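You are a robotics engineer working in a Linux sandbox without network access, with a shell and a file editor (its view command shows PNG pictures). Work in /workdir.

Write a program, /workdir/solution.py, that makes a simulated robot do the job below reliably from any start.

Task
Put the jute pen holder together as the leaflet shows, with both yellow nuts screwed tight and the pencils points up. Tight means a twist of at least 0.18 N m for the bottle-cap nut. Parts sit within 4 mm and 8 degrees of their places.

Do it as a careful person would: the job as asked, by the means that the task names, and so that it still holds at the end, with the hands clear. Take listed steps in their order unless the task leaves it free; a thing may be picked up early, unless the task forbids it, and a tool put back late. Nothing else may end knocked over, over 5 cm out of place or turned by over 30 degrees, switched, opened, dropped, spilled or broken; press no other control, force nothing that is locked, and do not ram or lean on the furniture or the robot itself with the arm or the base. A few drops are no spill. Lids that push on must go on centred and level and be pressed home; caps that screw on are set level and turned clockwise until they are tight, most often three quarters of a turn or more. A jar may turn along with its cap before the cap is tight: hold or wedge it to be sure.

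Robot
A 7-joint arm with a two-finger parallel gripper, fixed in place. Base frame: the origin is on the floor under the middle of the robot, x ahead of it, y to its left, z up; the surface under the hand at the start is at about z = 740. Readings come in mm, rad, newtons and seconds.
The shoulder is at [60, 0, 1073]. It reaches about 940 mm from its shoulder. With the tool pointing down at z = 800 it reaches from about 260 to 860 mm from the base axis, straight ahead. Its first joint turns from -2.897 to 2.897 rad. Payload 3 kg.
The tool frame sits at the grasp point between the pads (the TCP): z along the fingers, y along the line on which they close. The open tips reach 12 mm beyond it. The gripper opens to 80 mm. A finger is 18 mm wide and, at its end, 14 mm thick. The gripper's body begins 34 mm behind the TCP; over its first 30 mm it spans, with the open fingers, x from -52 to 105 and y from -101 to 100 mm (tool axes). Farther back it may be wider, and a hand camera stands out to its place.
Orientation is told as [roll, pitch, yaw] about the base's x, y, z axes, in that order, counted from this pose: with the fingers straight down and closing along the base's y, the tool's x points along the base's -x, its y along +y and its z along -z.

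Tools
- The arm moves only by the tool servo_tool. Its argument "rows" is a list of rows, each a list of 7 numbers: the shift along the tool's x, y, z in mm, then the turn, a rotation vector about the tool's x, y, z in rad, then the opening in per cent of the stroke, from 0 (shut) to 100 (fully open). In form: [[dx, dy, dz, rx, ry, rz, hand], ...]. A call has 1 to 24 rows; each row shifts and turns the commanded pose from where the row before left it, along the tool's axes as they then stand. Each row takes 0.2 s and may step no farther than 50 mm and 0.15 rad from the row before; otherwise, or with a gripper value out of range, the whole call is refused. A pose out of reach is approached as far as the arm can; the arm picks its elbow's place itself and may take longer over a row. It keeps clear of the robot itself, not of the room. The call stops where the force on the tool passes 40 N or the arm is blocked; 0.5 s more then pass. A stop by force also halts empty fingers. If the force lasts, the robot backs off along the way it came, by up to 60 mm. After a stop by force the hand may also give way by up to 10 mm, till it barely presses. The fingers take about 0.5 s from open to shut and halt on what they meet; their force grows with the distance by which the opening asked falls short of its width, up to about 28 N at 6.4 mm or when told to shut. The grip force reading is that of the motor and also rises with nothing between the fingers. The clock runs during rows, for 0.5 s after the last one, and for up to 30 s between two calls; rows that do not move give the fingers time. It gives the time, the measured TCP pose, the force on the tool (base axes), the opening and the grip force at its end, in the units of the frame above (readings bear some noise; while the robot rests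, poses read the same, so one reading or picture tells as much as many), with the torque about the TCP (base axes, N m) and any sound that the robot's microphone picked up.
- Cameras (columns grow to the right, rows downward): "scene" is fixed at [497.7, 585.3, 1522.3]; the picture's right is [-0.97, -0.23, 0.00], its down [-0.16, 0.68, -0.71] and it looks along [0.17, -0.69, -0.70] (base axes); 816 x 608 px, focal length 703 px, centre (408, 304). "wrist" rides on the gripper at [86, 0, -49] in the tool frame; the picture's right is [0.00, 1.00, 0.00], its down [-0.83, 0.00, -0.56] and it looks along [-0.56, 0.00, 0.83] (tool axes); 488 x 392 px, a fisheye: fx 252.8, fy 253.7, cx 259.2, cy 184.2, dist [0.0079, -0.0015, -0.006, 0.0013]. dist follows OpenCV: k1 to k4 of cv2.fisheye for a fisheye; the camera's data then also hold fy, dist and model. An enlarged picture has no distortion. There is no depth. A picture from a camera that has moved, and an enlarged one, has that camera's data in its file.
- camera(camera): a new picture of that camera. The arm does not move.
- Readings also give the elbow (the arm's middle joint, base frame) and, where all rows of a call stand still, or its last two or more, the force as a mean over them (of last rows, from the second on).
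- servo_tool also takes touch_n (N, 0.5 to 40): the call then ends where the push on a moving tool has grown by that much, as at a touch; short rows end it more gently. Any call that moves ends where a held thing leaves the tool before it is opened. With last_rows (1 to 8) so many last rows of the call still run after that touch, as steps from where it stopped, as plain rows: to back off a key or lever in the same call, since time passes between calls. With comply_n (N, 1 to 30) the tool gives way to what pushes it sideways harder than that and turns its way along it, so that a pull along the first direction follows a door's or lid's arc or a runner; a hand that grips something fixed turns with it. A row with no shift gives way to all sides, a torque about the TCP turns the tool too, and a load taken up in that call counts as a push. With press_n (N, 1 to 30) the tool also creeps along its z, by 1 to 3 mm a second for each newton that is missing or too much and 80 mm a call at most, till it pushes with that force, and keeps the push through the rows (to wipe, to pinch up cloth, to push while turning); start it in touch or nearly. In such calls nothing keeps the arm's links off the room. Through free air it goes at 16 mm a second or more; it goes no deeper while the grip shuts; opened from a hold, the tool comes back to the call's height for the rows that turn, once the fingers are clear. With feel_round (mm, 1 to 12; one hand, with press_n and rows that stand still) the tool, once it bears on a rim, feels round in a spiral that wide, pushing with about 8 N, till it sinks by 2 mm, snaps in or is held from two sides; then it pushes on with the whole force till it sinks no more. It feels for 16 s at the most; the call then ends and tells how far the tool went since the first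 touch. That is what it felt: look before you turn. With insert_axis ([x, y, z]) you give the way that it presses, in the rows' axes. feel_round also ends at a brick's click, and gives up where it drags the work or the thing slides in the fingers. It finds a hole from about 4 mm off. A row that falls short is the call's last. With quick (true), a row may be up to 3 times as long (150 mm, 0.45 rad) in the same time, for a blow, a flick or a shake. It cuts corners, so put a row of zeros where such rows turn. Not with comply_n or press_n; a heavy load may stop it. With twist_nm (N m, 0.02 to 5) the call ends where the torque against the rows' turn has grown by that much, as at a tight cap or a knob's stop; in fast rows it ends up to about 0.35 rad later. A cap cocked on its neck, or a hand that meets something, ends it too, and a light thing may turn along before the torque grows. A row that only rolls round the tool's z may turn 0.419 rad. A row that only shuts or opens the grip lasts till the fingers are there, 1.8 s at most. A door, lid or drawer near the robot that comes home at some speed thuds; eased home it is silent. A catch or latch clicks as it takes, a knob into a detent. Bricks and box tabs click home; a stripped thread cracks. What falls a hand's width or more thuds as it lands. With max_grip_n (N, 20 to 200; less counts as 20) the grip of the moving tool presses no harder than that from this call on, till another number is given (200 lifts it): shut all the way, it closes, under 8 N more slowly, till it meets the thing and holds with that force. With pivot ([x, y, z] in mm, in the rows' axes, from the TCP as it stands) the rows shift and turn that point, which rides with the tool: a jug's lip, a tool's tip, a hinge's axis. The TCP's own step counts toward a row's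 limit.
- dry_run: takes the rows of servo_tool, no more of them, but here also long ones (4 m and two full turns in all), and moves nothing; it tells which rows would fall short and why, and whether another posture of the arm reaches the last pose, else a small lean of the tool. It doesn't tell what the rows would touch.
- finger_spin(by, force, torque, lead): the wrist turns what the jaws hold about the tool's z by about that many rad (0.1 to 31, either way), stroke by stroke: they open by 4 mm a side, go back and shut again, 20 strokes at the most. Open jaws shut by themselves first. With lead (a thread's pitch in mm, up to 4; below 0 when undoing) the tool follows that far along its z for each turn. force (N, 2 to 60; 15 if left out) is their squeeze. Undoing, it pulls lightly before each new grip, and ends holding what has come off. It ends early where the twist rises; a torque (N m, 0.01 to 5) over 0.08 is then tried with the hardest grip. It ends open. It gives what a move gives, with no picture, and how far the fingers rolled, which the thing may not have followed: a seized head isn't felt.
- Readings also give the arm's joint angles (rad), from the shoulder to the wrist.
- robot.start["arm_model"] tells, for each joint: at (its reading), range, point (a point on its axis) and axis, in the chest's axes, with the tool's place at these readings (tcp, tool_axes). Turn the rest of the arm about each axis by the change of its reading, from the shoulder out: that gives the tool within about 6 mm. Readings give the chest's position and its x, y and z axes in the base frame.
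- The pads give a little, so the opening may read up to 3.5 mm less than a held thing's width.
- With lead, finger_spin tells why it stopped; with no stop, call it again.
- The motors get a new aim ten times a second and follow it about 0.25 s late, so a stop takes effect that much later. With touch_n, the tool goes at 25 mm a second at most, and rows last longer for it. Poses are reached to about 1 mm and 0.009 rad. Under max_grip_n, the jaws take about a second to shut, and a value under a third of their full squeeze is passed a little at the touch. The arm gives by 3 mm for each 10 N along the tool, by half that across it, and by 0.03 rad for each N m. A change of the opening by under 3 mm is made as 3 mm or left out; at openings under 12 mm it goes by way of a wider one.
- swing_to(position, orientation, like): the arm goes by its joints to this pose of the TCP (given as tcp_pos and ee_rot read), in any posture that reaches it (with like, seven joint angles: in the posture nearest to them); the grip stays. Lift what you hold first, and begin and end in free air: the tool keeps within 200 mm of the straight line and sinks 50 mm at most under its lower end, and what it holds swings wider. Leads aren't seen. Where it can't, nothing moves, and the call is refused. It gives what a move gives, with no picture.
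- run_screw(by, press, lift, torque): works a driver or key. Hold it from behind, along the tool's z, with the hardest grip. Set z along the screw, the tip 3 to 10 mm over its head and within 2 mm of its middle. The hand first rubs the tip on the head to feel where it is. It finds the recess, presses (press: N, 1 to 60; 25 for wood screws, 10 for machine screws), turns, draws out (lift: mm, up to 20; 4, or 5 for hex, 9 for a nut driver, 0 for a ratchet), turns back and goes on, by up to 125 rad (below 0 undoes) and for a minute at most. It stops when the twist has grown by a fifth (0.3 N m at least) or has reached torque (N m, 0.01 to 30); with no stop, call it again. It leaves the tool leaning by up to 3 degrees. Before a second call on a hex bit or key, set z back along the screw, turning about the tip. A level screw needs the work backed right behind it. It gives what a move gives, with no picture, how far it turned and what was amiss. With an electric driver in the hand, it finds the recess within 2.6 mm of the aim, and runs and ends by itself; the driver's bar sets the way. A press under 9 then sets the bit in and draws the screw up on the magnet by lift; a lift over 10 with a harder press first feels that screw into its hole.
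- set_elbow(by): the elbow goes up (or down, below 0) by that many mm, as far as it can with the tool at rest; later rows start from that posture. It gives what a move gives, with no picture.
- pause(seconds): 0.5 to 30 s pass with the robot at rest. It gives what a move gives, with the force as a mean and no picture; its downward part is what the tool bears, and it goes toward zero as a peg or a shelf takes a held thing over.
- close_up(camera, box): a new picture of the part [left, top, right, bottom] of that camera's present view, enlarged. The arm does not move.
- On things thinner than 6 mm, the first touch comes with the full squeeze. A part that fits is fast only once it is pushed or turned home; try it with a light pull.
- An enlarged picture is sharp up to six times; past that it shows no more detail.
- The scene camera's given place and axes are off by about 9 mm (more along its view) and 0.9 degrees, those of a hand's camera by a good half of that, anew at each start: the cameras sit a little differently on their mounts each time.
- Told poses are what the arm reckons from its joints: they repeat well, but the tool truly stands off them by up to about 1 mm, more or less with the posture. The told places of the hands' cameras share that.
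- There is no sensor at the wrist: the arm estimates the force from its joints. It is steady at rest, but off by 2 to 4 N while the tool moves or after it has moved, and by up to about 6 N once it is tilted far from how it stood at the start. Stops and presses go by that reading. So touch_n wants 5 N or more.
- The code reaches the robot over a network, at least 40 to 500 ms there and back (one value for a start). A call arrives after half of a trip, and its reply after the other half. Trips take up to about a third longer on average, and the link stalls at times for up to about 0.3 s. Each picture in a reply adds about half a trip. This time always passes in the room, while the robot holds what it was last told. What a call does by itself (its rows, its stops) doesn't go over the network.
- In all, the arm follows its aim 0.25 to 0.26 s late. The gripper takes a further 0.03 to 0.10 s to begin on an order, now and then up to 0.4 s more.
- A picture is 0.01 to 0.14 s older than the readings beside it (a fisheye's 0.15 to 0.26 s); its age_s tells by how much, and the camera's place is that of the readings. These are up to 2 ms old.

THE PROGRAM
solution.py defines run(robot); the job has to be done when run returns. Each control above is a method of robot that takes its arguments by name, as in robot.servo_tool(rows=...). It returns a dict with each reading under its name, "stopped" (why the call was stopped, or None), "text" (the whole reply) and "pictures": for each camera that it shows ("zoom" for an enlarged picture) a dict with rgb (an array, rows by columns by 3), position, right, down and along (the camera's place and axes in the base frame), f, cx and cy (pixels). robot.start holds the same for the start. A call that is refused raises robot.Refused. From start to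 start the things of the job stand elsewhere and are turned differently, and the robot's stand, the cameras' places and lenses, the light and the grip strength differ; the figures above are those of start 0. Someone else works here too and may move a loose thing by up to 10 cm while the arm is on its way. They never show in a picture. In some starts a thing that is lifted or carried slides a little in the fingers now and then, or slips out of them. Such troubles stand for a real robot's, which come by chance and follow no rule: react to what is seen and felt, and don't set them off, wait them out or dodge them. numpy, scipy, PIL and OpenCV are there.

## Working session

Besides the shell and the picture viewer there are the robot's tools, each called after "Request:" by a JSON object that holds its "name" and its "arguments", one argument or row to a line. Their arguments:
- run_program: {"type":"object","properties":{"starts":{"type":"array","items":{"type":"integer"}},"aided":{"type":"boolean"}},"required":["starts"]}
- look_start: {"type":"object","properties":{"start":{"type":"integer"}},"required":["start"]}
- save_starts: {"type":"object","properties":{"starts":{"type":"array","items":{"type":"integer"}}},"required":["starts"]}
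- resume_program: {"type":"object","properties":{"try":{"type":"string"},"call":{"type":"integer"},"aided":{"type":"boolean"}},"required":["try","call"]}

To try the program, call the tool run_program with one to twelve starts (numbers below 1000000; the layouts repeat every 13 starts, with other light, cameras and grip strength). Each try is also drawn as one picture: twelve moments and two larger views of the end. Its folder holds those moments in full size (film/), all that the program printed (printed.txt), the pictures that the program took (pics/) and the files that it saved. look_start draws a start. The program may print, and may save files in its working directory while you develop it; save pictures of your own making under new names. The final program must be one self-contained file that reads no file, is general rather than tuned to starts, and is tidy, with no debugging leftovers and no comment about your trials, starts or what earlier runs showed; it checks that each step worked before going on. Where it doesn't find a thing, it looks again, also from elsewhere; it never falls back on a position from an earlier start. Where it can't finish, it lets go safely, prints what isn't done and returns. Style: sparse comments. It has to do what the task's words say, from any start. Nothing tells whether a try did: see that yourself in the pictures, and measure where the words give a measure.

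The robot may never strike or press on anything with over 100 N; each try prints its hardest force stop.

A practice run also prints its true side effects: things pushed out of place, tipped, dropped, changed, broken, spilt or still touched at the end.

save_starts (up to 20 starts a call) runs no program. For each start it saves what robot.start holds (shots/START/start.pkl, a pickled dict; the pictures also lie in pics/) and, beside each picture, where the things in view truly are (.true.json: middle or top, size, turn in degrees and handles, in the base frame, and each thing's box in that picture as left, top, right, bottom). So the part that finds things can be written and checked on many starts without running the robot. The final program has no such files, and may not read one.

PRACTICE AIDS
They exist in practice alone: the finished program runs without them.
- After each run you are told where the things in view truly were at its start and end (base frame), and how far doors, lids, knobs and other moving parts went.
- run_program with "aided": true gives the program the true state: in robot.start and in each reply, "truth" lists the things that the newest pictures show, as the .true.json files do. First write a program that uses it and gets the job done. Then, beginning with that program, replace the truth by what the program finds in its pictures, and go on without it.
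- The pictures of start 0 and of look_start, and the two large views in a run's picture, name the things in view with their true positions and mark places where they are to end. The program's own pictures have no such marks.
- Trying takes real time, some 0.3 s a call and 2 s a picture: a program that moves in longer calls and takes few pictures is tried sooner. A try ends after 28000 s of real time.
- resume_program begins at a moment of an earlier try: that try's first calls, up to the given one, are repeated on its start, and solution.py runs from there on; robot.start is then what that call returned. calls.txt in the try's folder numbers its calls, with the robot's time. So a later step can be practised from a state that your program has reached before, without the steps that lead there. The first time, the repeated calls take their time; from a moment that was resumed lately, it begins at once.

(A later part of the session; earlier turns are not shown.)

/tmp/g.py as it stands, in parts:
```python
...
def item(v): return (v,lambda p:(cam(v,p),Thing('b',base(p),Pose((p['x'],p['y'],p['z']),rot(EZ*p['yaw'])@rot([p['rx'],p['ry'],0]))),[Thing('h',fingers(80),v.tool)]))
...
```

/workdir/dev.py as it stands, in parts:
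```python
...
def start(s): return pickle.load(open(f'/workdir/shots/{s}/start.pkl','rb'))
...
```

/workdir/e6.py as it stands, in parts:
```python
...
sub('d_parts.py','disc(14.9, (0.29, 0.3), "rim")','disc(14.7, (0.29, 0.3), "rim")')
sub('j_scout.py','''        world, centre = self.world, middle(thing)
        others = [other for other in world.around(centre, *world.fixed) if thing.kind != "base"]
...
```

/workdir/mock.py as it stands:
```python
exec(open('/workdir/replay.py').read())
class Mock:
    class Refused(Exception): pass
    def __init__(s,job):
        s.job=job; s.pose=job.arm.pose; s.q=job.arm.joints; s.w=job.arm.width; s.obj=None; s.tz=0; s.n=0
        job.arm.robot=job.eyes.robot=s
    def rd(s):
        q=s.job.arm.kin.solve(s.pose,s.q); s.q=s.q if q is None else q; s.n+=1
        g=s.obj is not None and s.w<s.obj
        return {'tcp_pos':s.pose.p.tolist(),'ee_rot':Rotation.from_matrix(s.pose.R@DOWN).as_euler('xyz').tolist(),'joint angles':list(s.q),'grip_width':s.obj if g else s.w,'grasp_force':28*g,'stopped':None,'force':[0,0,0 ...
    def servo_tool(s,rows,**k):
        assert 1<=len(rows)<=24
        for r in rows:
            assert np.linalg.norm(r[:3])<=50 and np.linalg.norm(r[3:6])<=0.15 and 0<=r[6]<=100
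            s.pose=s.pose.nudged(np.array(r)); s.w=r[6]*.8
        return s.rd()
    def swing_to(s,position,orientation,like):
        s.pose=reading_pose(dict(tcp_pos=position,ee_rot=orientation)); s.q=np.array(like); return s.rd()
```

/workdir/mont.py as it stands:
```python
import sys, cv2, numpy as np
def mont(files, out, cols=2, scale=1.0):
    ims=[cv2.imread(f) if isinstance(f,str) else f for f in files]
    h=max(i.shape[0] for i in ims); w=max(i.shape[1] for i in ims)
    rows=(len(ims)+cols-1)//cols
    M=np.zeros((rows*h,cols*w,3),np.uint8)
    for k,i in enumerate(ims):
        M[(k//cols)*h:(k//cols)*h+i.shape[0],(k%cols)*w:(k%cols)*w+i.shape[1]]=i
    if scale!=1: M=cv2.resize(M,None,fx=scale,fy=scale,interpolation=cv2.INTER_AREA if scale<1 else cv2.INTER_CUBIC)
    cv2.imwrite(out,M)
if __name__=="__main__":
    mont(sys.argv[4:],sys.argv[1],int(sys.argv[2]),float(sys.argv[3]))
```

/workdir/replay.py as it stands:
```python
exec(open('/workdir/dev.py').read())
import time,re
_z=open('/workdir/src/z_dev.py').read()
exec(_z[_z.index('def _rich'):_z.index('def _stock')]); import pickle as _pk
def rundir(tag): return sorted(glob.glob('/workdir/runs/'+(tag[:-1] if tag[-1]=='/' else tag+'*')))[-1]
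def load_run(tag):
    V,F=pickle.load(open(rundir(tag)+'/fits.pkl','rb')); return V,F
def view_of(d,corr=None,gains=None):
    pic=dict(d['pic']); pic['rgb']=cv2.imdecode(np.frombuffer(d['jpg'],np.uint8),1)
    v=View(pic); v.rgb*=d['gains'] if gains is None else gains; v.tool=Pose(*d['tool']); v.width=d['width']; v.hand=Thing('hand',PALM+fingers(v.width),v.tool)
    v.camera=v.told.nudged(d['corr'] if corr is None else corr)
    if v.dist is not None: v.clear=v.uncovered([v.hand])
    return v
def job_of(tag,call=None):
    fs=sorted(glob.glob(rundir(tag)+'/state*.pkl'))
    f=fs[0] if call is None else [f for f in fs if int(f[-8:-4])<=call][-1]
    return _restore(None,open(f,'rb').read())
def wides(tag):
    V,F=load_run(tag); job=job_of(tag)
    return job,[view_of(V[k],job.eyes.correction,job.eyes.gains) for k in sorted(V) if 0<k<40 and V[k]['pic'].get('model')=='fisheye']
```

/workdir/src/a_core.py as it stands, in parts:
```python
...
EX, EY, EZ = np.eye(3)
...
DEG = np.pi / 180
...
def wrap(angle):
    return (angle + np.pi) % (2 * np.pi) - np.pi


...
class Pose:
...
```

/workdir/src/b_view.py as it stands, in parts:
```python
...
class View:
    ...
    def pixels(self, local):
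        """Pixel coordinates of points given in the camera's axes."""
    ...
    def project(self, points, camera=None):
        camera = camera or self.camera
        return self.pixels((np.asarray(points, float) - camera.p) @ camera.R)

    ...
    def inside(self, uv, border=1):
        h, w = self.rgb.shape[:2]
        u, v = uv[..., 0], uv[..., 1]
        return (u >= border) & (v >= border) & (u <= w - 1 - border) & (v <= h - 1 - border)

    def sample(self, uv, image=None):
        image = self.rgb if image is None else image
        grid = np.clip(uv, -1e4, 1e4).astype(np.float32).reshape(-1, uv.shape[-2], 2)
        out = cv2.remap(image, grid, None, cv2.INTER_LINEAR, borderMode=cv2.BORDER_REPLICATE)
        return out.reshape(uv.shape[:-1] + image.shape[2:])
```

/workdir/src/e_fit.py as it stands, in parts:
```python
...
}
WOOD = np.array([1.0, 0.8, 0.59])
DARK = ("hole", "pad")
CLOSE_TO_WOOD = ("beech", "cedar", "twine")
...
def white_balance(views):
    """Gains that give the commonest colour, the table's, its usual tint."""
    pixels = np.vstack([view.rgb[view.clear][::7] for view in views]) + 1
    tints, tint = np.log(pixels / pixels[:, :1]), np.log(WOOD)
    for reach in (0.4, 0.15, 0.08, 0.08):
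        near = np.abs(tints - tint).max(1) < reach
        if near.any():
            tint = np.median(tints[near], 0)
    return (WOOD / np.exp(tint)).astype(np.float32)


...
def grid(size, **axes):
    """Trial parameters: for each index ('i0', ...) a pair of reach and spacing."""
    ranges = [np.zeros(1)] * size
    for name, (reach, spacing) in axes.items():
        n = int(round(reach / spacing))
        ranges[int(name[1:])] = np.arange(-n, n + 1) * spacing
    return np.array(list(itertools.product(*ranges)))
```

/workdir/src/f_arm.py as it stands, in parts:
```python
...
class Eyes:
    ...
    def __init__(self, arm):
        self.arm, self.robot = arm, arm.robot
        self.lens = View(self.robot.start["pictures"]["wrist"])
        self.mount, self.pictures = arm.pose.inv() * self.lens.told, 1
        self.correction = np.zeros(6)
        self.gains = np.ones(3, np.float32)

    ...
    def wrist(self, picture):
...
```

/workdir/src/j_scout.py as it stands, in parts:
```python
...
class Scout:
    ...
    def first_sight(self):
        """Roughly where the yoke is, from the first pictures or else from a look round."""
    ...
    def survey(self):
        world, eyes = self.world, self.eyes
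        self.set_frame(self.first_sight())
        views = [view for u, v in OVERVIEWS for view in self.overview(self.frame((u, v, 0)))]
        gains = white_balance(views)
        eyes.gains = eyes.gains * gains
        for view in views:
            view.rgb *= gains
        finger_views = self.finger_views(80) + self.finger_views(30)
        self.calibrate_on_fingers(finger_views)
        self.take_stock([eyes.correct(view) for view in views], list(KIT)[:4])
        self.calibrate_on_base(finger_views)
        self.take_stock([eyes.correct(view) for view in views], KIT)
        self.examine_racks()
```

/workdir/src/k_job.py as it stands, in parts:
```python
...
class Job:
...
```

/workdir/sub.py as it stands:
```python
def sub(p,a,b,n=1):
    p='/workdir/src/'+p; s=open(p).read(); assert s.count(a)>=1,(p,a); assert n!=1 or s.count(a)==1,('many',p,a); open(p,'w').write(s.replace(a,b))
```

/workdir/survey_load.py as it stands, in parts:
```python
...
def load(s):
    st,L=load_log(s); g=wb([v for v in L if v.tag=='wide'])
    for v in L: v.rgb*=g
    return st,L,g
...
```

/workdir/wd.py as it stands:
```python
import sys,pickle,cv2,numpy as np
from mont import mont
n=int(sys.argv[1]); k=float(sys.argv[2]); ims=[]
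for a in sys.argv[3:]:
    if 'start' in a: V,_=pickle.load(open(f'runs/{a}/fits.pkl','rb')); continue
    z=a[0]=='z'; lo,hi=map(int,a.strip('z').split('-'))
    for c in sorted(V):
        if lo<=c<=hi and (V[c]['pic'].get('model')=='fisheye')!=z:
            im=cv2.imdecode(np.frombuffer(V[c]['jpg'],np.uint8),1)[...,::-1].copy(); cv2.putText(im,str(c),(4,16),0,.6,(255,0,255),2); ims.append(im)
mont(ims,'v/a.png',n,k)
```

```bash
cd /workdir && python an.py 026_start79 026_start84 | grep -E "SETBACK|####" | sed -E 's/<touch error ([-0-9.]+)>/te\1/g' | cut -c1-420; head -20 runs/026_start85/log.txt | cut -c1-200; python wd.py 3 0.9 026_start85 0-30
```

```text
##### 026_start79
 115 reel           c0.1+0.0 t-10 rm12.0 sl 194: 86 |put c2.1 rm8.5 l0: 94 b79 89 b94 89 > STOP14 STOP19 STOP14 STOP19 STOP14 STOP19 STOP14 STOP19 <!!! SETBACK the reel sticks on its way down>
 144 reel           |put c2.1 rm8.4 l0: 43(e12.0) b78 44(e12.1) b92 <!!! SETBACK the way was blocked>
 151 reel           |put c2.3 rm6.8 l0: 46(e7.1) b78 66(e4.1) b90 <!!! SETBACK the reel has slid in the fingers>
##### 026_start84
 504 blue divider   c2.9+5.2 t-54 rm12.0 sl 4: 96 |put c0.8 rm5.1 l2: 87 b73(e2.0) 85 o92(e2.0) 77(e1.9) > 56(e1.9) o91(e1.9) 82(e10.7) 42(e2.0) o70 <!!! SETBACK the blue divider has slid in the fingers>
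 537 blue divider   |put c0.4 rm12.0 l0: 98 <!!! SETBACK the blue divider has slid in the fingers>
[   0    0.0] === STEP fit the short can [33. 16. 18.]
[   2    4.9]       SWING posture off [-0.13 -0.    0.13  0.    0.   -0.    0.  ]
[  23   36.5]       grip (80,) -> 79.9 0.1 F [-0.7, 3.6, -1.8]
[  26   39.3]       grip (30,) -> 29.5 0.1 F [-0.5, 3.6, -1.7]
[  28   39.3] !!! SETBACK the base or the yoke is not to be seen
[  28   39.3] === STEP fit the short can [33. 16. 18.]
[  51   84.2]       grip (80,) -> 79.9 0.1 F [-0.5, 1.7, -1.1]
[  54   87.6]       grip (30,) -> 29.5 0.0 F [-0.6, 1.9, -1.3]
[  56   87.6] !!! SETBACK the base or the yoke is not to be seen
[  56   87.6] === STEP fit the short can [33. 16. 18.]
[  79  131.5]       grip (80,) -> 79.9 0.0 F [-1.9, 1.6, -0.9]
[  82  134.5]       grip (30,) -> 29.5 0.1 F [-1.8, 1.7, -0.9]
[  84  134.5] !!! SETBACK the base or the yoke is not to be seen
[  84  134.5] === STEP fit the short can [33. 16. 18.]
[  86  147.3]       SWING posture off [-0.09 -0.    0.09  0.    0.   -0.01 -0.  ]
[ 107  179.0]       grip (80,) -> 79.9 0.0 F [0.5, 3.2, -2.0]
[ 110  182.0]       grip (30,) -> 29.8 0.0 F [0.5, 3.1, -2.0]
[ 112  182.0] !!! SETBACK the base or the yoke is not to be seen
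[ 112  182.0] === STEP fit the short can [33. 16. 18.]
[ 114  194.9]       SWING posture off [-0.09 -0.01  0.09  0.01  0.   -0.    0.  ]
```

View /workdir/v/a.png

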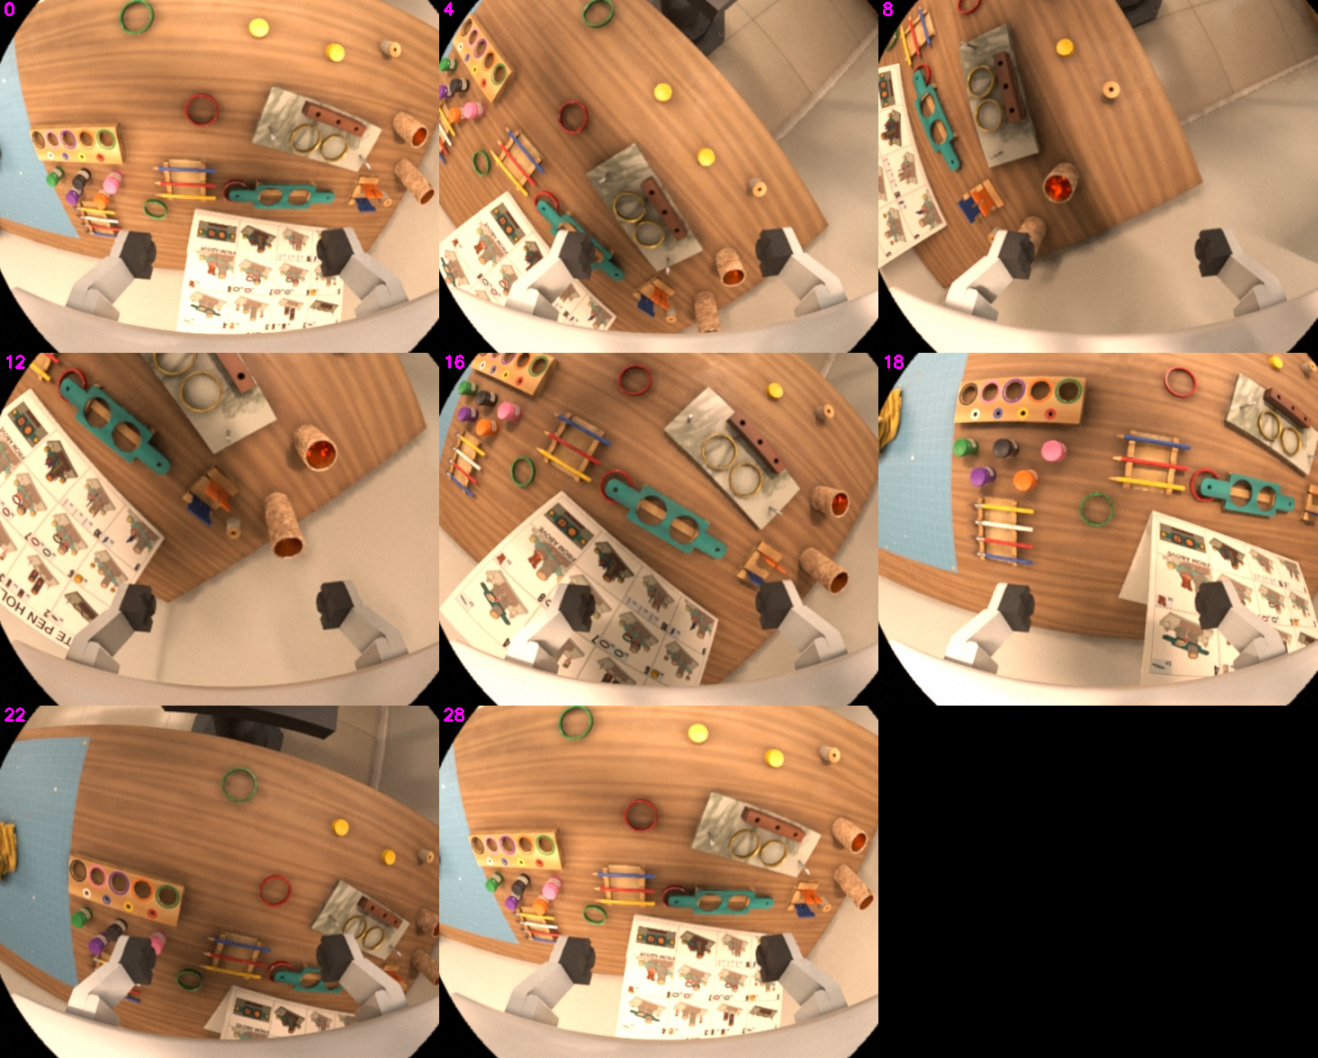

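```bash
cd /workdir && cat > t_wb.py <<'P'
exec(open('/workdir/mock.py').read())
import os
out={}
for d in sorted(glob.glob('runs/0[12]*')):
    tag=d[5:]; n=int(tag.split('start')[1])
    if n in out or not os.path.exists(d+'/fits.pkl'): continue
    try:
        V,F=load_run(tag+'/')
        vs=[view_of(V[k],None,np.ones(3,np.float32)) for k in sorted(V) if 0<k<28 and V[k]['pic'].get('model')=='fisheye']
    except Exception as e: continue
    if len(vs)<4: continue
    out[n]=[(v.rgb.astype(np.uint8),v.clear) for v in vs]
    print(n,white_balance(vs).round(2),end='; ')
pickle.dump(out,open('wb.pkl','wb'))
P
python t_wb.py; ls shots | wc -l
```

```text
1 [1.   1.13 1.25]; 12 [1.   1.11 1.26]; 2 [1.   1.07 1.19]; 4 [1.   1.12 1.25]; 5 [1.   1.14 1.28]; 7 [1.   1.05 1.16]; 39 [1.   1.11 1.28]; 41 [1.   1.09 1.25]; 42 [1.   0.96 0.99]; 43 [1.   1.11 1.27]; 44 [1.   1.03 1.07]; 45 [1.   1.09 1.17]; 46 [1.   1.08 1.17]; 47 [1.   1.1  1.14]; 48 [1.   1.17 1.33]; 49 [1.   1.12 1.27]; 50 [1.   1.1  1.29]; 51 [1.   1.11 1.2 ]; 11 [1.   1.12 1.27]; 6 [1.   1.09 1.23]; 8 [1.   1.05 1.18]; 52 [1.   1.17 1.35]; 53 [1.   1.12 1.29]; 54 [1.   1.07 1.2 ]; 55 [1.   1.07 1.16]; 56 [1.   1.14 1.26]; 57 [1.   1.15 1.31]; 58 [1.   1.14 1.32]; 59 [1.   1.14 1.3 ]; 60 [1.   1.06 1.13]; 62 [1.   1.09 1.24]; 63 [1.   1.05 1.19]; 64 [1.   1.06 1.13]; 65 [1.   1.05 1.06]; 66 [1.   1.18 1.35]; 67 [1.   1.09 1.2 ]; 68 [1.   1.11 1.27]; 69 [1.   1.13 1.2 ]; 70 [1.   1.17 1.3 ]; 71 [1.   1.13 1.23]; 72 [1.   1.09 1.19]; 73 [1.   1.11 1.18]; 74 [1.   1.11 1.24]; 75 [1.   1.06 1.17]; 76 [1.   1.15 1.31]; 77 [1.   1.1  1.24]; 78 [1.   1.12 1.22]; 79 [1.   1.14 1.33]; 80 [1.   1.1  1.27]; 81 [1.   1.12 1.23]; 82 [1.   1.1  1.18]; 83 [1.   0.99 1.03]; 84 [1.   1.14 1.29]; 85 [1.   0.98 0.92]; 86 [1.   1.16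 1.3 ]; 87 [1.   1.15 1.27]; 88 [1.   1.17 1.33]; 33
```

```bash
cd /workdir && python - <<'P'
from sub import sub
sub('e_fit.py','''    tints, tint = np.log(pixels / pixels[:, :1]), np.log(WOOD)
    for reach in (0.4, 0.15, 0.08, 0.08):
        near = np.abs(tints - tint).max(1) < reach
        if near.any():
            tint = np.median(tints[near], 0)
    return (WOOD / np.exp(tint)).astype(np.float32)
''','''    casts = np.log(pixels / pixels[:, :1] / WOOD)
    casts = casts[(np.abs(casts + 0.25).max(1) < 0.45) & (pixels.max(1) < 250)]
    cast = max(casts[::len(casts) // 300 + 1], key=lambda c: (np.abs(casts - c).max(1) < 0.1).sum())
    for _ in range(4):
        cast = np.median(casts[np.abs(casts - cast).max(1) < 0.08], 0)
    return np.exp(-cast).astype(np.float32)
''')
s=open('src/e_fit.py').read().replace('casts','tints').replace('    cast = ','    tint = ').replace('tints - cast)','tints - tint)').replace('np.exp(-cast)','np.exp(-tint)')
open('src/e_fit.py','w').write(s)
P
sed -n '/^def white_balance/,/^def side/p' src/e_fit.py
cat > t_x.py <<'P'
exec(open('/workdir/dev.py').read())
class V: pass
for n,vs in pickle.load(open('wb.pkl','rb')).items():
    L=[]
    for rgb,c in vs: v=V(); v.rgb=rgb.astype(np.float32); v.clear=c; L.append(v)
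    g=white_balance(L)
    px=np.vstack([v.rgb[v.clear][::7] for v in L])+1; t=np.log(px/px[:,:1]/WOOD); t=t[(np.abs(t+.25).max(1)<.45)&(px.max(1)<250)]
    c=t[::len(t)//300+1]; k=np.array([(np.abs(t-x).max(1)<.1).sum() for x in c]); far=np.abs(c+np.log(g)).max(1)>.22
    print(n,g[1:].round(2),round(k[far].max()/k.max(),2) if far.any() else 0,end='; ')
P
python t_x.py
```

```text
def white_balance(views):
    """Gains that give the commonest colour, the table's, its usual tint."""
    pixels = np.vstack([view.rgb[view.clear][::7] for view in views]) + 1
    tints = np.log(pixels / pixels[:, :1] / WOOD)
    tints = tints[(np.abs(tints + 0.25).max(1) < 0.45) & (pixels.max(1) < 250)]
    tint = max(tints[::len(tints) // 300 + 1], key=lambda c: (np.abs(tints - c).max(1) < 0.1).sum())
    for _ in range(4):
        tint = np.median(tints[np.abs(tints - tint).max(1) < 0.08], 0)
    return np.exp(-tint).astype(np.float32)


def side_score(paint, beyond, near, far):
1 [1.13 1.26] 0.34; 12 [1.12 1.26] 0.25; 2 [1.07 1.2 ] 0.18; 4 [1.12 1.26] 0.34; 5 [1.14 1.3 ] 0.51; 7 [1.06 1.16] 0.09; 39 [1.11 1.29] 0.22; 41 [1.09 1.26] 0.16; 42 [0.96 0.99] 0.02; 43 [1.11 1.27] 0.21; 44 [1.03 1.07] 0.05; 45 [1.1  1.18] 0.21; 46 [1.08 1.18] 0.11; 47 [1.1  1.15] 0.11; 48 [1.19 1.4 ] 0.52; 49 [1.13 1.3 ] 0.54; 50 [1.11 1.29] 0.32; 51 [1.11 1.21] 0.16; 11 [1.12 1.28] 0.46; 6 [1.09 1.24] 0.2; 8 [1.05 1.19] 0.08; 52 [1.17 1.36] 0.7; 53 [1.12 1.29] 0.33; 54 [1.07 1.2 ] 0.14; 55 [1.07 1.17] 0.1; 56 [1.14 1.29] 0.17; 57 [1.15 1.32] 0.53; 58 [1.15 1.33] 0.7; 59 [1.15 1.31] 0.79; 60 [1.06 1.14] 0.14; 62 [1.09 1.25] 0.16; 63 [1.06 1.21] 0.48; 64 [1.06 1.13] 0.09; 65 [1.05 1.07] 0.07; 66 [1.18 1.37] 0.39; 67 [1.09 1.2 ] 0.15; 68 [1.11 1.27] 0.21; 69 [1.14 1.2 ] 0.14; 70 [1.17 1.3 ] 0.43; 71 [1.15 1.28] 0.46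; 72 [1.09 1.2 ] 0.19; 73 [1.11 1.19] 0.11; 74 [1.11 1.24] 0.18; 75 [1.06 1.17] 0.09; 76 [1.15 1.32] 0.48; 77 [1.1  1.25] 0.35; 78 [1.12 1.23] 0.2; 79 [1.14 1.34] 0.42; 80 [1.1  1.27] 0.26; 81 [1.12 1.24] 0.24; 82 [1.1  1.18] 0.08; 83 [0.99 1.03] 0.03; 84 [1.14 1.3 ] 0.26; 85 [1.22 1.45] 0.72; 86 [1.16 1.3 ] 0.24; 87 [1.15 1.3 ] 0.64; 88 [1.18 1.35] 0.6; 
```

Request:
{"name": "save_starts", "arguments": {
  "starts": [200,201,202,203,204,205,206,207,208,209,210,211,212,213,214,215,216,217,218,219]
}}

```text
shots/200: start.pkl, pics/000_scene.true.json, pics/000_wrist.true.json
shots/201: start.pkl, pics/000_scene.true.json, pics/000_wrist.true.json
shots/202: start.pkl, pics/000_scene.true.json, pics/000_wrist.true.json
shots/203: start.pkl, pics/000_scene.true.json, pics/000_wrist.true.json
shots/204: start.pkl, pics/000_scene.true.json, pics/000_wrist.true.json
shots/205: start.pkl, pics/000_scene.true.json, pics/000_wrist.true.json
shots/206: start.pkl, pics/000_scene.true.json, pics/000_wrist.true.json
shots/207: start.pkl, pics/000_scene.true.json, pics/000_wrist.true.json
shots/208: start.pkl, pics/000_scene.true.json, pics/000_wrist.true.json
shots/209: start.pkl, pics/000_scene.true.json, pics/000_wrist.true.json
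shots/210: start.pkl, pics/000_scene.true.json, pics/000_wrist.true.json
shots/211: start.pkl, pics/000_scene.true.json, pics/000_wrist.true.json
shots/212: start.pkl, pics/000_scene.true.json, pics/000_wrist.true.json
shots/213: start.pkl, pics/000_scene.true.json, pics/000_wrist.true.json
shots/214: start.pkl, pics/000_scene.true.json, pics/000_wrist.true.json
shots/215: start.pkl, pics/000_scene.true.json, pics/000_wrist.true.json
shots/216: start.pkl, pics/000_scene.true.json, pics/000_wrist.true.json
shots/217: start.pkl, pics/000_scene.true.json, pics/000_wrist.true.json
shots/218: start.pkl, pics/000_scene.true.json, pics/000_wrist.true.json
shots/219: start.pkl, pics/000_scene.true.json, pics/000_wrist.true.json
```

Request:
{"name": "save_starts", "arguments": {
  "starts": [220,221,222,223,224,225,226,227,228,229,230,231,232,233,234,235,236,237,238,239]
}}

```text
shots/220: start.pkl, pics/000_scene.true.json, pics/000_wrist.true.json
shots/221: start.pkl, pics/000_scene.true.json, pics/000_wrist.true.json
shots/222: start.pkl, pics/000_scene.true.json, pics/000_wrist.true.json
shots/223: start.pkl, pics/000_scene.true.json, pics/000_wrist.true.json
shots/224: start.pkl, pics/000_scene.true.json, pics/000_wrist.true.json
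shots/225: start.pkl, pics/000_scene.true.json, pics/000_wrist.true.json
shots/226: start.pkl, pics/000_scene.true.json, pics/000_wrist.true.json
shots/227: start.pkl, pics/000_scene.true.json, pics/000_wrist.true.json
shots/228: start.pkl, pics/000_scene.true.json, pics/000_wrist.true.json
shots/229: start.pkl, pics/000_scene.true.json, pics/000_wrist.true.json
shots/230: start.pkl, pics/000_scene.true.json, pics/000_wrist.true.json
shots/231: start.pkl, pics/000_scene.true.json, pics/000_wrist.true.json
shots/232: start.pkl, pics/000_scene.true.json, pics/000_wrist.true.json
shots/233: start.pkl, pics/000_scene.true.json, pics/000_wrist.true.json
shots/234: start.pkl, pics/000_scene.true.json, pics/000_wrist.true.json
shots/235: start.pkl, pics/000_scene.true.json, pics/000_wrist.true.json
shots/236: start.pkl, pics/000_scene.true.json, pics/000_wrist.true.json
shots/237: start.pkl, pics/000_scene.true.json, pics/000_wrist.true.json
shots/238: start.pkl, pics/000_scene.true.json, pics/000_wrist.true.json
shots/239: start.pkl, pics/000_scene.true.json, pics/000_wrist.true.json
```

Request:
{"name": "save_starts", "arguments": {
  "starts": [240,241,242,243,244,245,246,247,248,249,250,251,252,253,254,255,256,257,258,259]
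}}

```text
shots/240: start.pkl, pics/000_scene.true.json, pics/000_wrist.true.json
shots/241: start.pkl, pics/000_scene.true.json, pics/000_wrist.true.json
shots/242: start.pkl, pics/000_scene.true.json, pics/000_wrist.true.json
shots/243: start.pkl, pics/000_scene.true.json, pics/000_wrist.true.json
shots/244: start.pkl, pics/000_scene.true.json, pics/000_wrist.true.json
shots/245: start.pkl, pics/000_scene.true.json, pics/000_wrist.true.json
shots/246: start.pkl, pics/000_scene.true.json, pics/000_wrist.true.json
shots/247: start.pkl, pics/000_scene.true.json, pics/000_wrist.true.json
shots/248: start.pkl, pics/000_scene.true.json, pics/000_wrist.true.json
shots/249: start.pkl, pics/000_scene.true.json, pics/000_wrist.true.json
shots/250: start.pkl, pics/000_scene.true.json, pics/000_wrist.true.json
shots/251: start.pkl, pics/000_scene.true.json, pics/000_wrist.true.json
shots/252: start.pkl, pics/000_scene.true.json, pics/000_wrist.true.json
shots/253: start.pkl, pics/000_scene.true.json, pics/000_wrist.true.json
shots/254: start.pkl, pics/000_scene.true.json, pics/000_wrist.true.json
shots/255: start.pkl, pics/000_scene.true.json, pics/000_wrist.true.json
shots/256: start.pkl, pics/000_scene.true.json, pics/000_wrist.true.json
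shots/257: start.pkl, pics/000_scene.true.json, pics/000_wrist.true.json
shots/258: start.pkl, pics/000_scene.true.json, pics/000_wrist.true.json
shots/259: start.pkl, pics/000_scene.true.json, pics/000_wrist.true.json
```

Request:
{"name": "save_starts", "arguments": {
  "starts": [260,261,262,263,264,265,266,267,268,269,270,271,272,273,274,275,276,277,278,279]
}}

```text
shots/260: start.pkl, pics/000_scene.true.json, pics/000_wrist.true.json
shots/261: start.pkl, pics/000_scene.true.json, pics/000_wrist.true.json
shots/262: start.pkl, pics/000_scene.true.json, pics/000_wrist.true.json
shots/263: start.pkl, pics/000_scene.true.json, pics/000_wrist.true.json
shots/264: start.pkl, pics/000_scene.true.json, pics/000_wrist.true.json
shots/265: start.pkl, pics/000_scene.true.json, pics/000_wrist.true.json
shots/266: start.pkl, pics/000_scene.true.json, pics/000_wrist.true.json
shots/267: start.pkl, pics/000_scene.true.json, pics/000_wrist.true.json
shots/268: start.pkl, pics/000_scene.true.json, pics/000_wrist.true.json
shots/269: start.pkl, pics/000_scene.true.json, pics/000_wrist.true.json
shots/270: start.pkl, pics/000_scene.true.json, pics/000_wrist.true.json
shots/271: start.pkl, pics/000_scene.true.json, pics/000_wrist.true.json
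shots/272: start.pkl, pics/000_scene.true.json, pics/000_wrist.true.json
shots/273: start.pkl, pics/000_scene.true.json, pics/000_wrist.true.json
shots/274: start.pkl, pics/000_scene.true.json, pics/000_wrist.true.json
shots/275: start.pkl, pics/000_scene.true.json, pics/000_wrist.true.json
shots/276: start.pkl, pics/000_scene.true.json, pics/000_wrist.true.json
shots/277: start.pkl, pics/000_scene.true.json, pics/000_wrist.true.json
shots/278: start.pkl, pics/000_scene.true.json, pics/000_wrist.true.json
shots/279: start.pkl, pics/000_scene.true.json, pics/000_wrist.true.json
```

Request:
{"name": "save_starts", "arguments": {
  "starts": [280,281,282,283,284,285,286,287,288,289,290,291,292,293,294,295,296,297,298,299]
}}

```text
shots/280: start.pkl, pics/000_scene.true.json, pics/000_wrist.true.json
shots/281: start.pkl, pics/000_scene.true.json, pics/000_wrist.true.json
shots/282: start.pkl, pics/000_scene.true.json, pics/000_wrist.true.json
shots/283: start.pkl, pics/000_scene.true.json, pics/000_wrist.true.json
shots/284: start.pkl, pics/000_scene.true.json, pics/000_wrist.true.json
shots/285: start.pkl, pics/000_scene.true.json, pics/000_wrist.true.json
shots/286: start.pkl, pics/000_scene.true.json, pics/000_wrist.true.json
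shots/287: start.pkl, pics/000_scene.true.json, pics/000_wrist.true.json
shots/288: start.pkl, pics/000_scene.true.json, pics/000_wrist.true.json
shots/289: start.pkl, pics/000_scene.true.json, pics/000_wrist.true.json
shots/290: start.pkl, pics/000_scene.true.json, pics/000_wrist.true.json
shots/291: start.pkl, pics/000_scene.true.json, pics/000_wrist.true.json
shots/292: start.pkl, pics/000_scene.true.json, pics/000_wrist.true.json
shots/293: start.pkl, pics/000_scene.true.json, pics/000_wrist.true.json
shots/294: start.pkl, pics/000_scene.true.json, pics/000_wrist.true.json
shots/295: start.pkl, pics/000_scene.true.json, pics/000_wrist.true.json
shots/296: start.pkl, pics/000_scene.true.json, pics/000_wrist.true.json
shots/297: start.pkl, pics/000_scene.true.json, pics/000_wrist.true.json
shots/298: start.pkl, pics/000_scene.true.json, pics/000_wrist.true.json
shots/299: start.pkl, pics/000_scene.true.json, pics/000_wrist.true.json
```

Request:
{"name": "save_starts", "arguments": {
  "starts": [300,301,302,303,304,305,306,307,308,309,310,311,312,313,314,315,316,317,318,319]
}}

```text
shots/300: start.pkl, pics/000_scene.true.json, pics/000_wrist.true.json
shots/301: start.pkl, pics/000_scene.true.json, pics/000_wrist.true.json
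shots/302: start.pkl, pics/000_scene.true.json, pics/000_wrist.true.json
shots/303: start.pkl, pics/000_scene.true.json, pics/000_wrist.true.json
shots/304: start.pkl, pics/000_scene.true.json, pics/000_wrist.true.json
shots/305: start.pkl, pics/000_scene.true.json, pics/000_wrist.true.json
shots/306: start.pkl, pics/000_scene.true.json, pics/000_wrist.true.json
shots/307: start.pkl, pics/000_scene.true.json, pics/000_wrist.true.json
shots/308: start.pkl, pics/000_scene.true.json, pics/000_wrist.true.json
shots/309: start.pkl, pics/000_scene.true.json, pics/000_wrist.true.json
shots/310: start.pkl, pics/000_scene.true.json, pics/000_wrist.true.json
shots/311: start.pkl, pics/000_scene.true.json, pics/000_wrist.true.json
shots/312: start.pkl, pics/000_scene.true.json, pics/000_wrist.true.json
shots/313: start.pkl, pics/000_scene.true.json, pics/000_wrist.true.json
shots/314: start.pkl, pics/000_scene.true.json, pics/000_wrist.true.json
shots/315: start.pkl, pics/000_scene.true.json, pics/000_wrist.true.json
shots/316: start.pkl, pics/000_scene.true.json, pics/000_wrist.true.json
shots/317: start.pkl, pics/000_scene.true.json, pics/000_wrist.true.json
shots/318: start.pkl, pics/000_scene.true.json, pics/000_wrist.true.json
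shots/319: start.pkl, pics/000_scene.true.json, pics/000_wrist.true.json
```

```bash
cd /workdir && python - <<'P'
from sub import sub
s=open('src/e_fit.py').read()
i=s.index('def white_balance'); j=s.index('def side_score')
s=s[:i]+'''def white_balance(views, places):
    """Gains that give the table, which is bare at most of these places, its usual tint."""
    pixels = []
    for view in views:
        uv = view.project(places)[None]
        pixels.append(view.sample(uv)[view.inside(uv) & (view.sample(uv, view.clear.astype(np.float32)) > 0.5)])
    pixels = np.vstack(pixels) + 1
    tints = np.log(pixels / pixels[:, :1] / WOOD)[pixels[:, 0] < 250]
    tint = np.median(tints, 0)
    for reach in (0.15, 0.08, 0.08):
        tint = np.median(tints[np.abs(tints - tint).max(1) < reach], 0)
    return np.exp(-tint).astype(np.float32)


'''+s[j:]
s=s.replace('WOOD = np.array([1.0, 0.8, 0.59])\n','WOOD, LAMPLIGHT = np.array([1.0, 0.8, 0.59]), np.array([1.0, 0.91, 0.82], np.float32)\n')
open('src/e_fit.py','w').write(s)
sub('f_arm.py','self.gains = np.ones(3, np.float32)','self.gains = 1 / LAMPLIGHT')
sub('j_scout.py','gains = white_balance(views)','gains = white_balance(views, self.frame(grid(3, i0=(350, 7), i1=(250, 7)) - EY * 200))')
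P
cat > t_x.py <<'P'
exec(open('/workdir/mock.py').read())
fr={}
for d in sorted(glob.glob('runs/02[346]*')):
    tag=d[5:]; n=int(tag.split('start')[1]); V,F=load_run(tag+'/')
    vs=[view_of(V[k],None,1/LAMPLIGHT) for k in sorted(V) if 0<k<28 and V[k]['pic'].get('model')=='fisheye']
    if n!=85: job=job_of(tag+'/'); fr[n%13]=job.scout.frame
    g=white_balance(vs,fr[n%13](grid(3, i0=(350, 7), i1=(250, 7)) - EY * 200))/LAMPLIGHT
    print(n,(g/job.eyes.gains if n!=85 else g)[1:].round(3),end='; ')
pickle.dump({k:(f.p,f.R) for k,f in fr.items()},open('frames.pkl','wb'))
P
python t_x.py
```

```text
52 [1.004 1.009]; 53 [1.004 1.009]; 54 [1.003 1.003]; 55 [1.007 1.022]; 56 [1.011 1.028]; 57 [1.008 1.017]; 58 [1.003 1.006]; 59 [1.006 1.015]; 60 [1.004 1.012]; 62 [1.003 1.01 ]; 63 [1.001 1.004]; 64 [1.002 1.004]; 65 [1.004 1.01 ]; 66 [1.004 1.012]; 67 [1.002 1.006]; 68 [1.004 1.01 ]; 69 [1.007 1.016]; 70 [1.007 1.016]; 71 [1.015 1.034]; 72 [1.005 1.011]; 73 [1.001 1.003]; 74 [1.004 1.007]; 75 [1.001 1.002]; 76 [1.004 1.008]; 77 [1.002 1.003]; 78 [0.998 0.996]; 79 [1.006 1.015]; 80 [1.003 1.005]; 81 [1.005 1.009]; 82 [1.006 1.019]; 83 [1.004 1.009]; 84 [1.003 1.008]; 85 [1.217 1.447]; 86 [1.004 1.007]; 87 [1.011 1.025]; 88 [1.005 1.011]; 
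```

```bash
cd /workdir && sed -i 's/np.array(\[1.0, 0.8, 0.59\])/np.array([1.0, 0.797, 0.585])/' src/e_fit.py && cat > t_light.py <<'P'
exec(open('/workdir/mock.py').read())
fr={k:Pose(*v) for k,v in pickle.load(open('frames.pkl','rb')).items()}
class R:
    class Refused(Exception): pass
rows={}
for n in range(200,320):
    r=R(); r.start=pickle.load(open(f'shots/{n}/start.pkl','rb')); job=Job(r)
    v=job.eyes.wrist(r.start['pictures']['wrist']); P=fr[n%13](grid(3, i0=(350, 7), i1=(250, 7)) - EY * 200)
    g=white_balance([v],P)/LAMPLIGHT
    raw=np.asarray(r.start['pictures']['wrist']['rgb'])[...,:3].astype(np.float32)
    uv=v.project(P)[None]; m=v.inside(uv)&(v.sample(uv,v.clear.astype(np.float32))>.5)
    b=np.median(v.sample(uv,raw)[m][:,0]); gr=raw[...,1]
    lap=cv2.Laplacian(gr,-1); noise=np.median(np.abs(lap[v.clear]))
    g1=np.hypot(*np.gradient(cv2.GaussianBlur(gr,(0,0),.5)))[v.clear]; g2=np.hypot(*np.gradient(cv2.GaussianBlur(gr,(0,0),2)))[v.clear]
    sharp=np.percentile(g1,99.5)/np.percentile(g2,99.5)
    try: p=job.scout.first_sight(); e=np.linalg.norm((p.p-fr[n%13].p)[:2]); a=abs(wrap(2*(p.yaw-fr[n%13].yaw)))/2/DEG
    except Exception as x: e=a=999
    rows[n]=(g[1],g[2],g[2]/g[1]**2,b,(raw[v.clear][:,0]>250).mean(),noise/b*100,sharp,e,a,v.f[0])
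pickle.dump(rows,open('light.pkl','wb'))
N=np.array(list(rows)); A=np.array(list(rows.values()))
for i,name in enumerate('green blue tint bright clip noise sharp err ang f'.split()):
    o=np.argsort(A[:,i]); print(name,[(int(N[j]),round(A[j,i],2).item()) for j in (*o[:3],*o[-3:])],'median',np.median(A[:,i]).round(2))
P
OMP_NUM_THREADS=1 python t_light.py
```

```text
green [(280, 1.03), (227, 1.04), (295, 1.05), (307, 1.18), (268, 1.2), (210, 1.22)] median 1.11
blue [(242, 1.11), (261, 1.12), (280, 1.12), (307, 1.42), (268, 1.45), (210, 1.47)] median 1.26
tint [(261, 0.94), (228, 0.94), (248, 0.95), (266, 1.08), (309, 1.1), (263, 1.16)] median 1.02
bright [(318, 73.91), (303, 88.25), (203, 89.52), (292, 178.97), (254, 183.04), (309, 184.17)] median 142.89
clip [(203, 0.0), (209, 0.0), (213, 0.0), (293, 0.11), (264, 0.12), (292, 0.14)] median 0.0
noise [(289, 1.13), (237, 1.15), (226, 1.17), (212, 5.16), (231, 5.25), (256, 5.27)] median 2.78
sharp [(257, 1.6), (222, 1.7), (250, 1.78), (285, 2.82), (311, 2.85), (268, 2.86)] median 2.32
err [(311, 0.71), (285, 0.83), (208, 1.21), (253, 44.44), (221, 44.55), (202, 45.44)] median 10.26
ang [(205, 0.35), (218, 0.35), (231, 0.35), (278, 5.24), (314, 5.35), (234, 6.06)] median 3.36
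f [(200, 252.8), (201, 252.8), (202, 252.8), (317, 252.8), (318, 252.8), (319, 252.8)] median 252.8
```

```bash
cd /workdir && awk '/^\[ *(12[6-9]|1[345][0-9]|16[0-9]) /' runs/026_start79/log.txt | cut -c1-190 | head -70
```

```text
[ 129  193.0]     fit reel           sh 0.94 d [0.   0.09 0.27] deg [ 0.  0. -0.] 0.1s
[ 129  193.0]         truth err [ 0.14  0.58 -0.01] tilt 0 mine 0.3
[ 129  193.0]     fit base           sh 0.79 d [-0.18  0.22  0.05] deg [-0.  -0.  -0.1] 0.2s
[ 129  193.0]         truth err [-0.08 -0.16 -0.13] tilt 0 mine 0.0
[ 131  195.4]     fit reel           sh 0.89 d [ 0.01 -0.09 -0.  ] deg [ 0. -0.  0.] 0.1s
[ 131  195.4]         truth err [ 0.21 -0.6   0.08] tilt 0 mine 0.2
[ 131  195.4]     fit base           sh 0.94 d [ 0.07 -0.29  0.08] deg [-0. -0.  0.] 0.1s
[ 131  195.4]         truth err [-0.02 -0.52 -0.11] tilt 0 mine 0.0
[ 131  195.4]   sight (66, 'base') foot 81.1 offset [ 0.07 -0.29  0.  ]
[ 134  200.5]       move ok err [-0.34  0.18 -0.01] mrad [ 2. -2. -1.] F [1.4, -2.0, 4.3] touch
[ 135  200.5]     fit reel           sh 0.89 d [ 0.01  0.   -0.01] deg [-0.1 -0.   0. ] 0.1s
[ 135  200.5]         truth err [0.02 0.11 0.13] tilt 0 mine 0.0
[ 135  200.5]   passed foot 59.0
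[ 136  203.1]       move STOP err [-0.3  -0.3  13.87] mrad [0. 0. 0.] F [2.6, 0.0, 2.1] touch
[ 137  204.4]       move STOP err [ 0.    0.   18.87] mrad [0. 0. 0.] F [2.0, -1.3, 1.6] touch
[ 138  205.5]       move STOP err [ 0.1   0.   13.87] mrad [0. 0. 0.] F [0.5, -1.9, 1.5] touch
[ 139  206.8]       move STOP err [ 0.    0.   18.87] mrad [0. 0. 0.] F [1.1, -2.7, 2.2] touch
[ 140  207.9]       move STOP err [ 0.1   0.   13.87] mrad [0. 0. 0.] F [1.8, -1.2, 2.7] touch
[ 141  209.2]       move STOP err [ 0.    0.   18.87] mrad [0. 0. 0.] F [2.7, -1.7, 2.8] touch
[ 142  210.3]       move STOP err [ 0.1   0.   13.87] mrad [0. 0. 0.] F [1.8, -0.5, 3.3] touch
[ 143  211.6]       move STOP err [ 0.    0.   18.87] mrad [0. 0. 0.] F [1.6, 0.8, 3.2] touch
[ 143  211.6] !!! SETBACK the reel sticks on its way down
[ 143  211.6]       at [ 385.1 -566.7  798.7] q [-1.01  0.77 -0.04  1.62 -0.02  0.92 -0.26]
[ 144  216.8]       move ok err [ 0.04  0.34 -1.41] mrad [0. 0. 0.] F [0.6, -0.6, 1.3] touch
[ 144  216.8] === STEP fit the reel [-105.   16.   18.]
[ 144  216.8] STATE reel
[ 144  216.8]   put seat [-105.   16.   18.] c2.1 hd 140 op 34 rm 8.4 lift 0
[ 146  218.2]     fit reel           sh 0.07 d [ 0.   -0.01 -0.02] deg [0. 0. 0.] 0.1s
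[ 146  218.2]     fit reel           sh 0.43 d [-6.4  -0.07 -7.32] deg [ 0.1 -3.9  0. ] 0.1s
[ 146  218.2]         truth err [-4.88  4.51 10.05] tilt 0 mine 3.9
[ 146  218.2]     fit base           sh 0.78 d [ 0.01 -0.45  0.1 ] deg [-0.  0. -0.] 0.2s
[ 146  218.2]         truth err [-0.07 -0.62 -0.08] tilt 0 mine 0.0
[ 148  220.6]     fit reel           sh 0.44 d [-0.   -0.04  0.  ] deg [-0.  0.  0.] 0.1s
[ 148  220.6]         truth err [-4.49  4.14 10.41] tilt 4 mine 0.2
[ 148  220.6]     fit base           sh 0.92 d [0.08 0.18 0.05] deg [-0.   0.   0.1] 0.1s
[ 148  220.6]         truth err [-0.01 -0.54 -0.13] tilt 0 mine 0.0
[ 148  220.6]   sight (66, 'base') foot 80.4 offset [0.08 0.18 0.  ]
[ 149  222.3]       move ok err [ 0.75 -1.08  4.05] mrad [2. 2. 0.] F [1.1, -1.7, 9.3] 
[ 150  223.7]       move ok err [ 2.75 -2.48  5.75] mrad [-13.  -7.  -1.] F [4.0, -4.2, 19.0] 
[ 150  223.7] !!! SETBACK the way was blocked
[ 150  223.7]       at [ 393.4 -573.9  844.4] q [-0.98  0.75 -0.06  1.52 -0.03  1.09 -0.25]
[ 151  225.5]       move ok err [-3.25  3.95 -9.75] mrad [12.  9. -1.] F [2.1, -1.3, 0.1] touch
[ 151  225.5] === STEP fit the reel [-105.   16.   18.]
[ 151  225.5] STATE reel
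[ 151  225.5]   put seat [-105.   16.   18.] c2.3 hd 120 op 34 rm 6.8 lift 0
[ 156  229.9]     fit reel           sh 0.46 d [-0.    0.02 -4.18] deg [ 0.2  0.  -0. ] 0.1s
[ 156  229.9]         truth err [-2.63  3.67  5.48] tilt 13 mine 0.5
[ 156  229.9]     fit base           sh 0.78 d [-0.17 -0.05 -0.08] deg [-0. -0.  0.] 0.2s
[ 156  229.9]         truth err [-0.24 -0.67 -0.26] tilt 0 mine 0.0
[ 158  232.2]     fit reel           sh 0.40 d [-0.   -0.12 -0.06] deg [-0.  0.  0.] 0.1s
[ 158  232.2]         truth err [-2.4   3.95  5.52] tilt 12 mine 0.1
[ 158  232.2]     fit reel           sh 0.66 d [ 3.75 -0.09 -3.52] deg [-0.   7.4  0.1] 0.1s
[ 158  232.2]         truth err [-1.49  2.17  3.11] tilt 12 mine 7.3
[ 158  232.2]     fit base           sh 0.90 d [ 0.21  0.33 -0.21] deg [-0.   0.   0.1] 0.1s
[ 158  232.2]         truth err [-0.04 -0.45 -0.37] tilt 0 mine 0.0
[ 158  232.2]   sight (66, 'base') foot 78.6 offset [ 0.21  0.33 -0.  ]
[ 158  232.2] !!! SETBACK the reel has slid in the fingers
[ 159  235.4]       move ok err [-0.18 -0.04 -0.04] mrad [0. 0. 0.] F [2.8, -1.2, 1.5] touch
[ 159  235.4] === STEP fit the reel [-105.   16.   18.]
[ 159  235.4] STATE reel
[ 160  235.4]     fit reel           sh 0.62 d [-0.    0.04 -0.14] deg [-0.  0. -0.] 0.1s
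[ 160  235.4]         truth err [-0.79  2.09  3.27] tilt 12 mine 7.3
[ 160  235.4]   put seat [-189.47 -125.54    0.3 ] c0.0 hd 133 op 34 rm 12.0 lift 0
[ 162  238.3]     fit reel           sh 0.61 d [-0.   -0.   -0.08] deg [0. 0. 0.] 0.1s
[ 162  238.3]         truth err [-1.52  1.76  3.19] tilt 5 mine 0.3
[ 164  241.8]       move ok err [ 0.3   0.   -0.24] mrad [0. 0. 0.] F [2.8, -1.0, 2.2] touch
[ 165  243.0]       move STOP err [-0.2   0.1   4.76] mrad [0. 0. 0.] F [1.1, -2.6, 2.8] touch
[ 165  243.0]   lowered foot 4.1 F [1.1, -2.6, 2.8]
[ 166  244.0]       grip (34,) -> 34.3 0.0 F [1.4, -2.9, 1.8]
[ 168  246.5] === STEP fit the reel [-105.   16.   18.]
```

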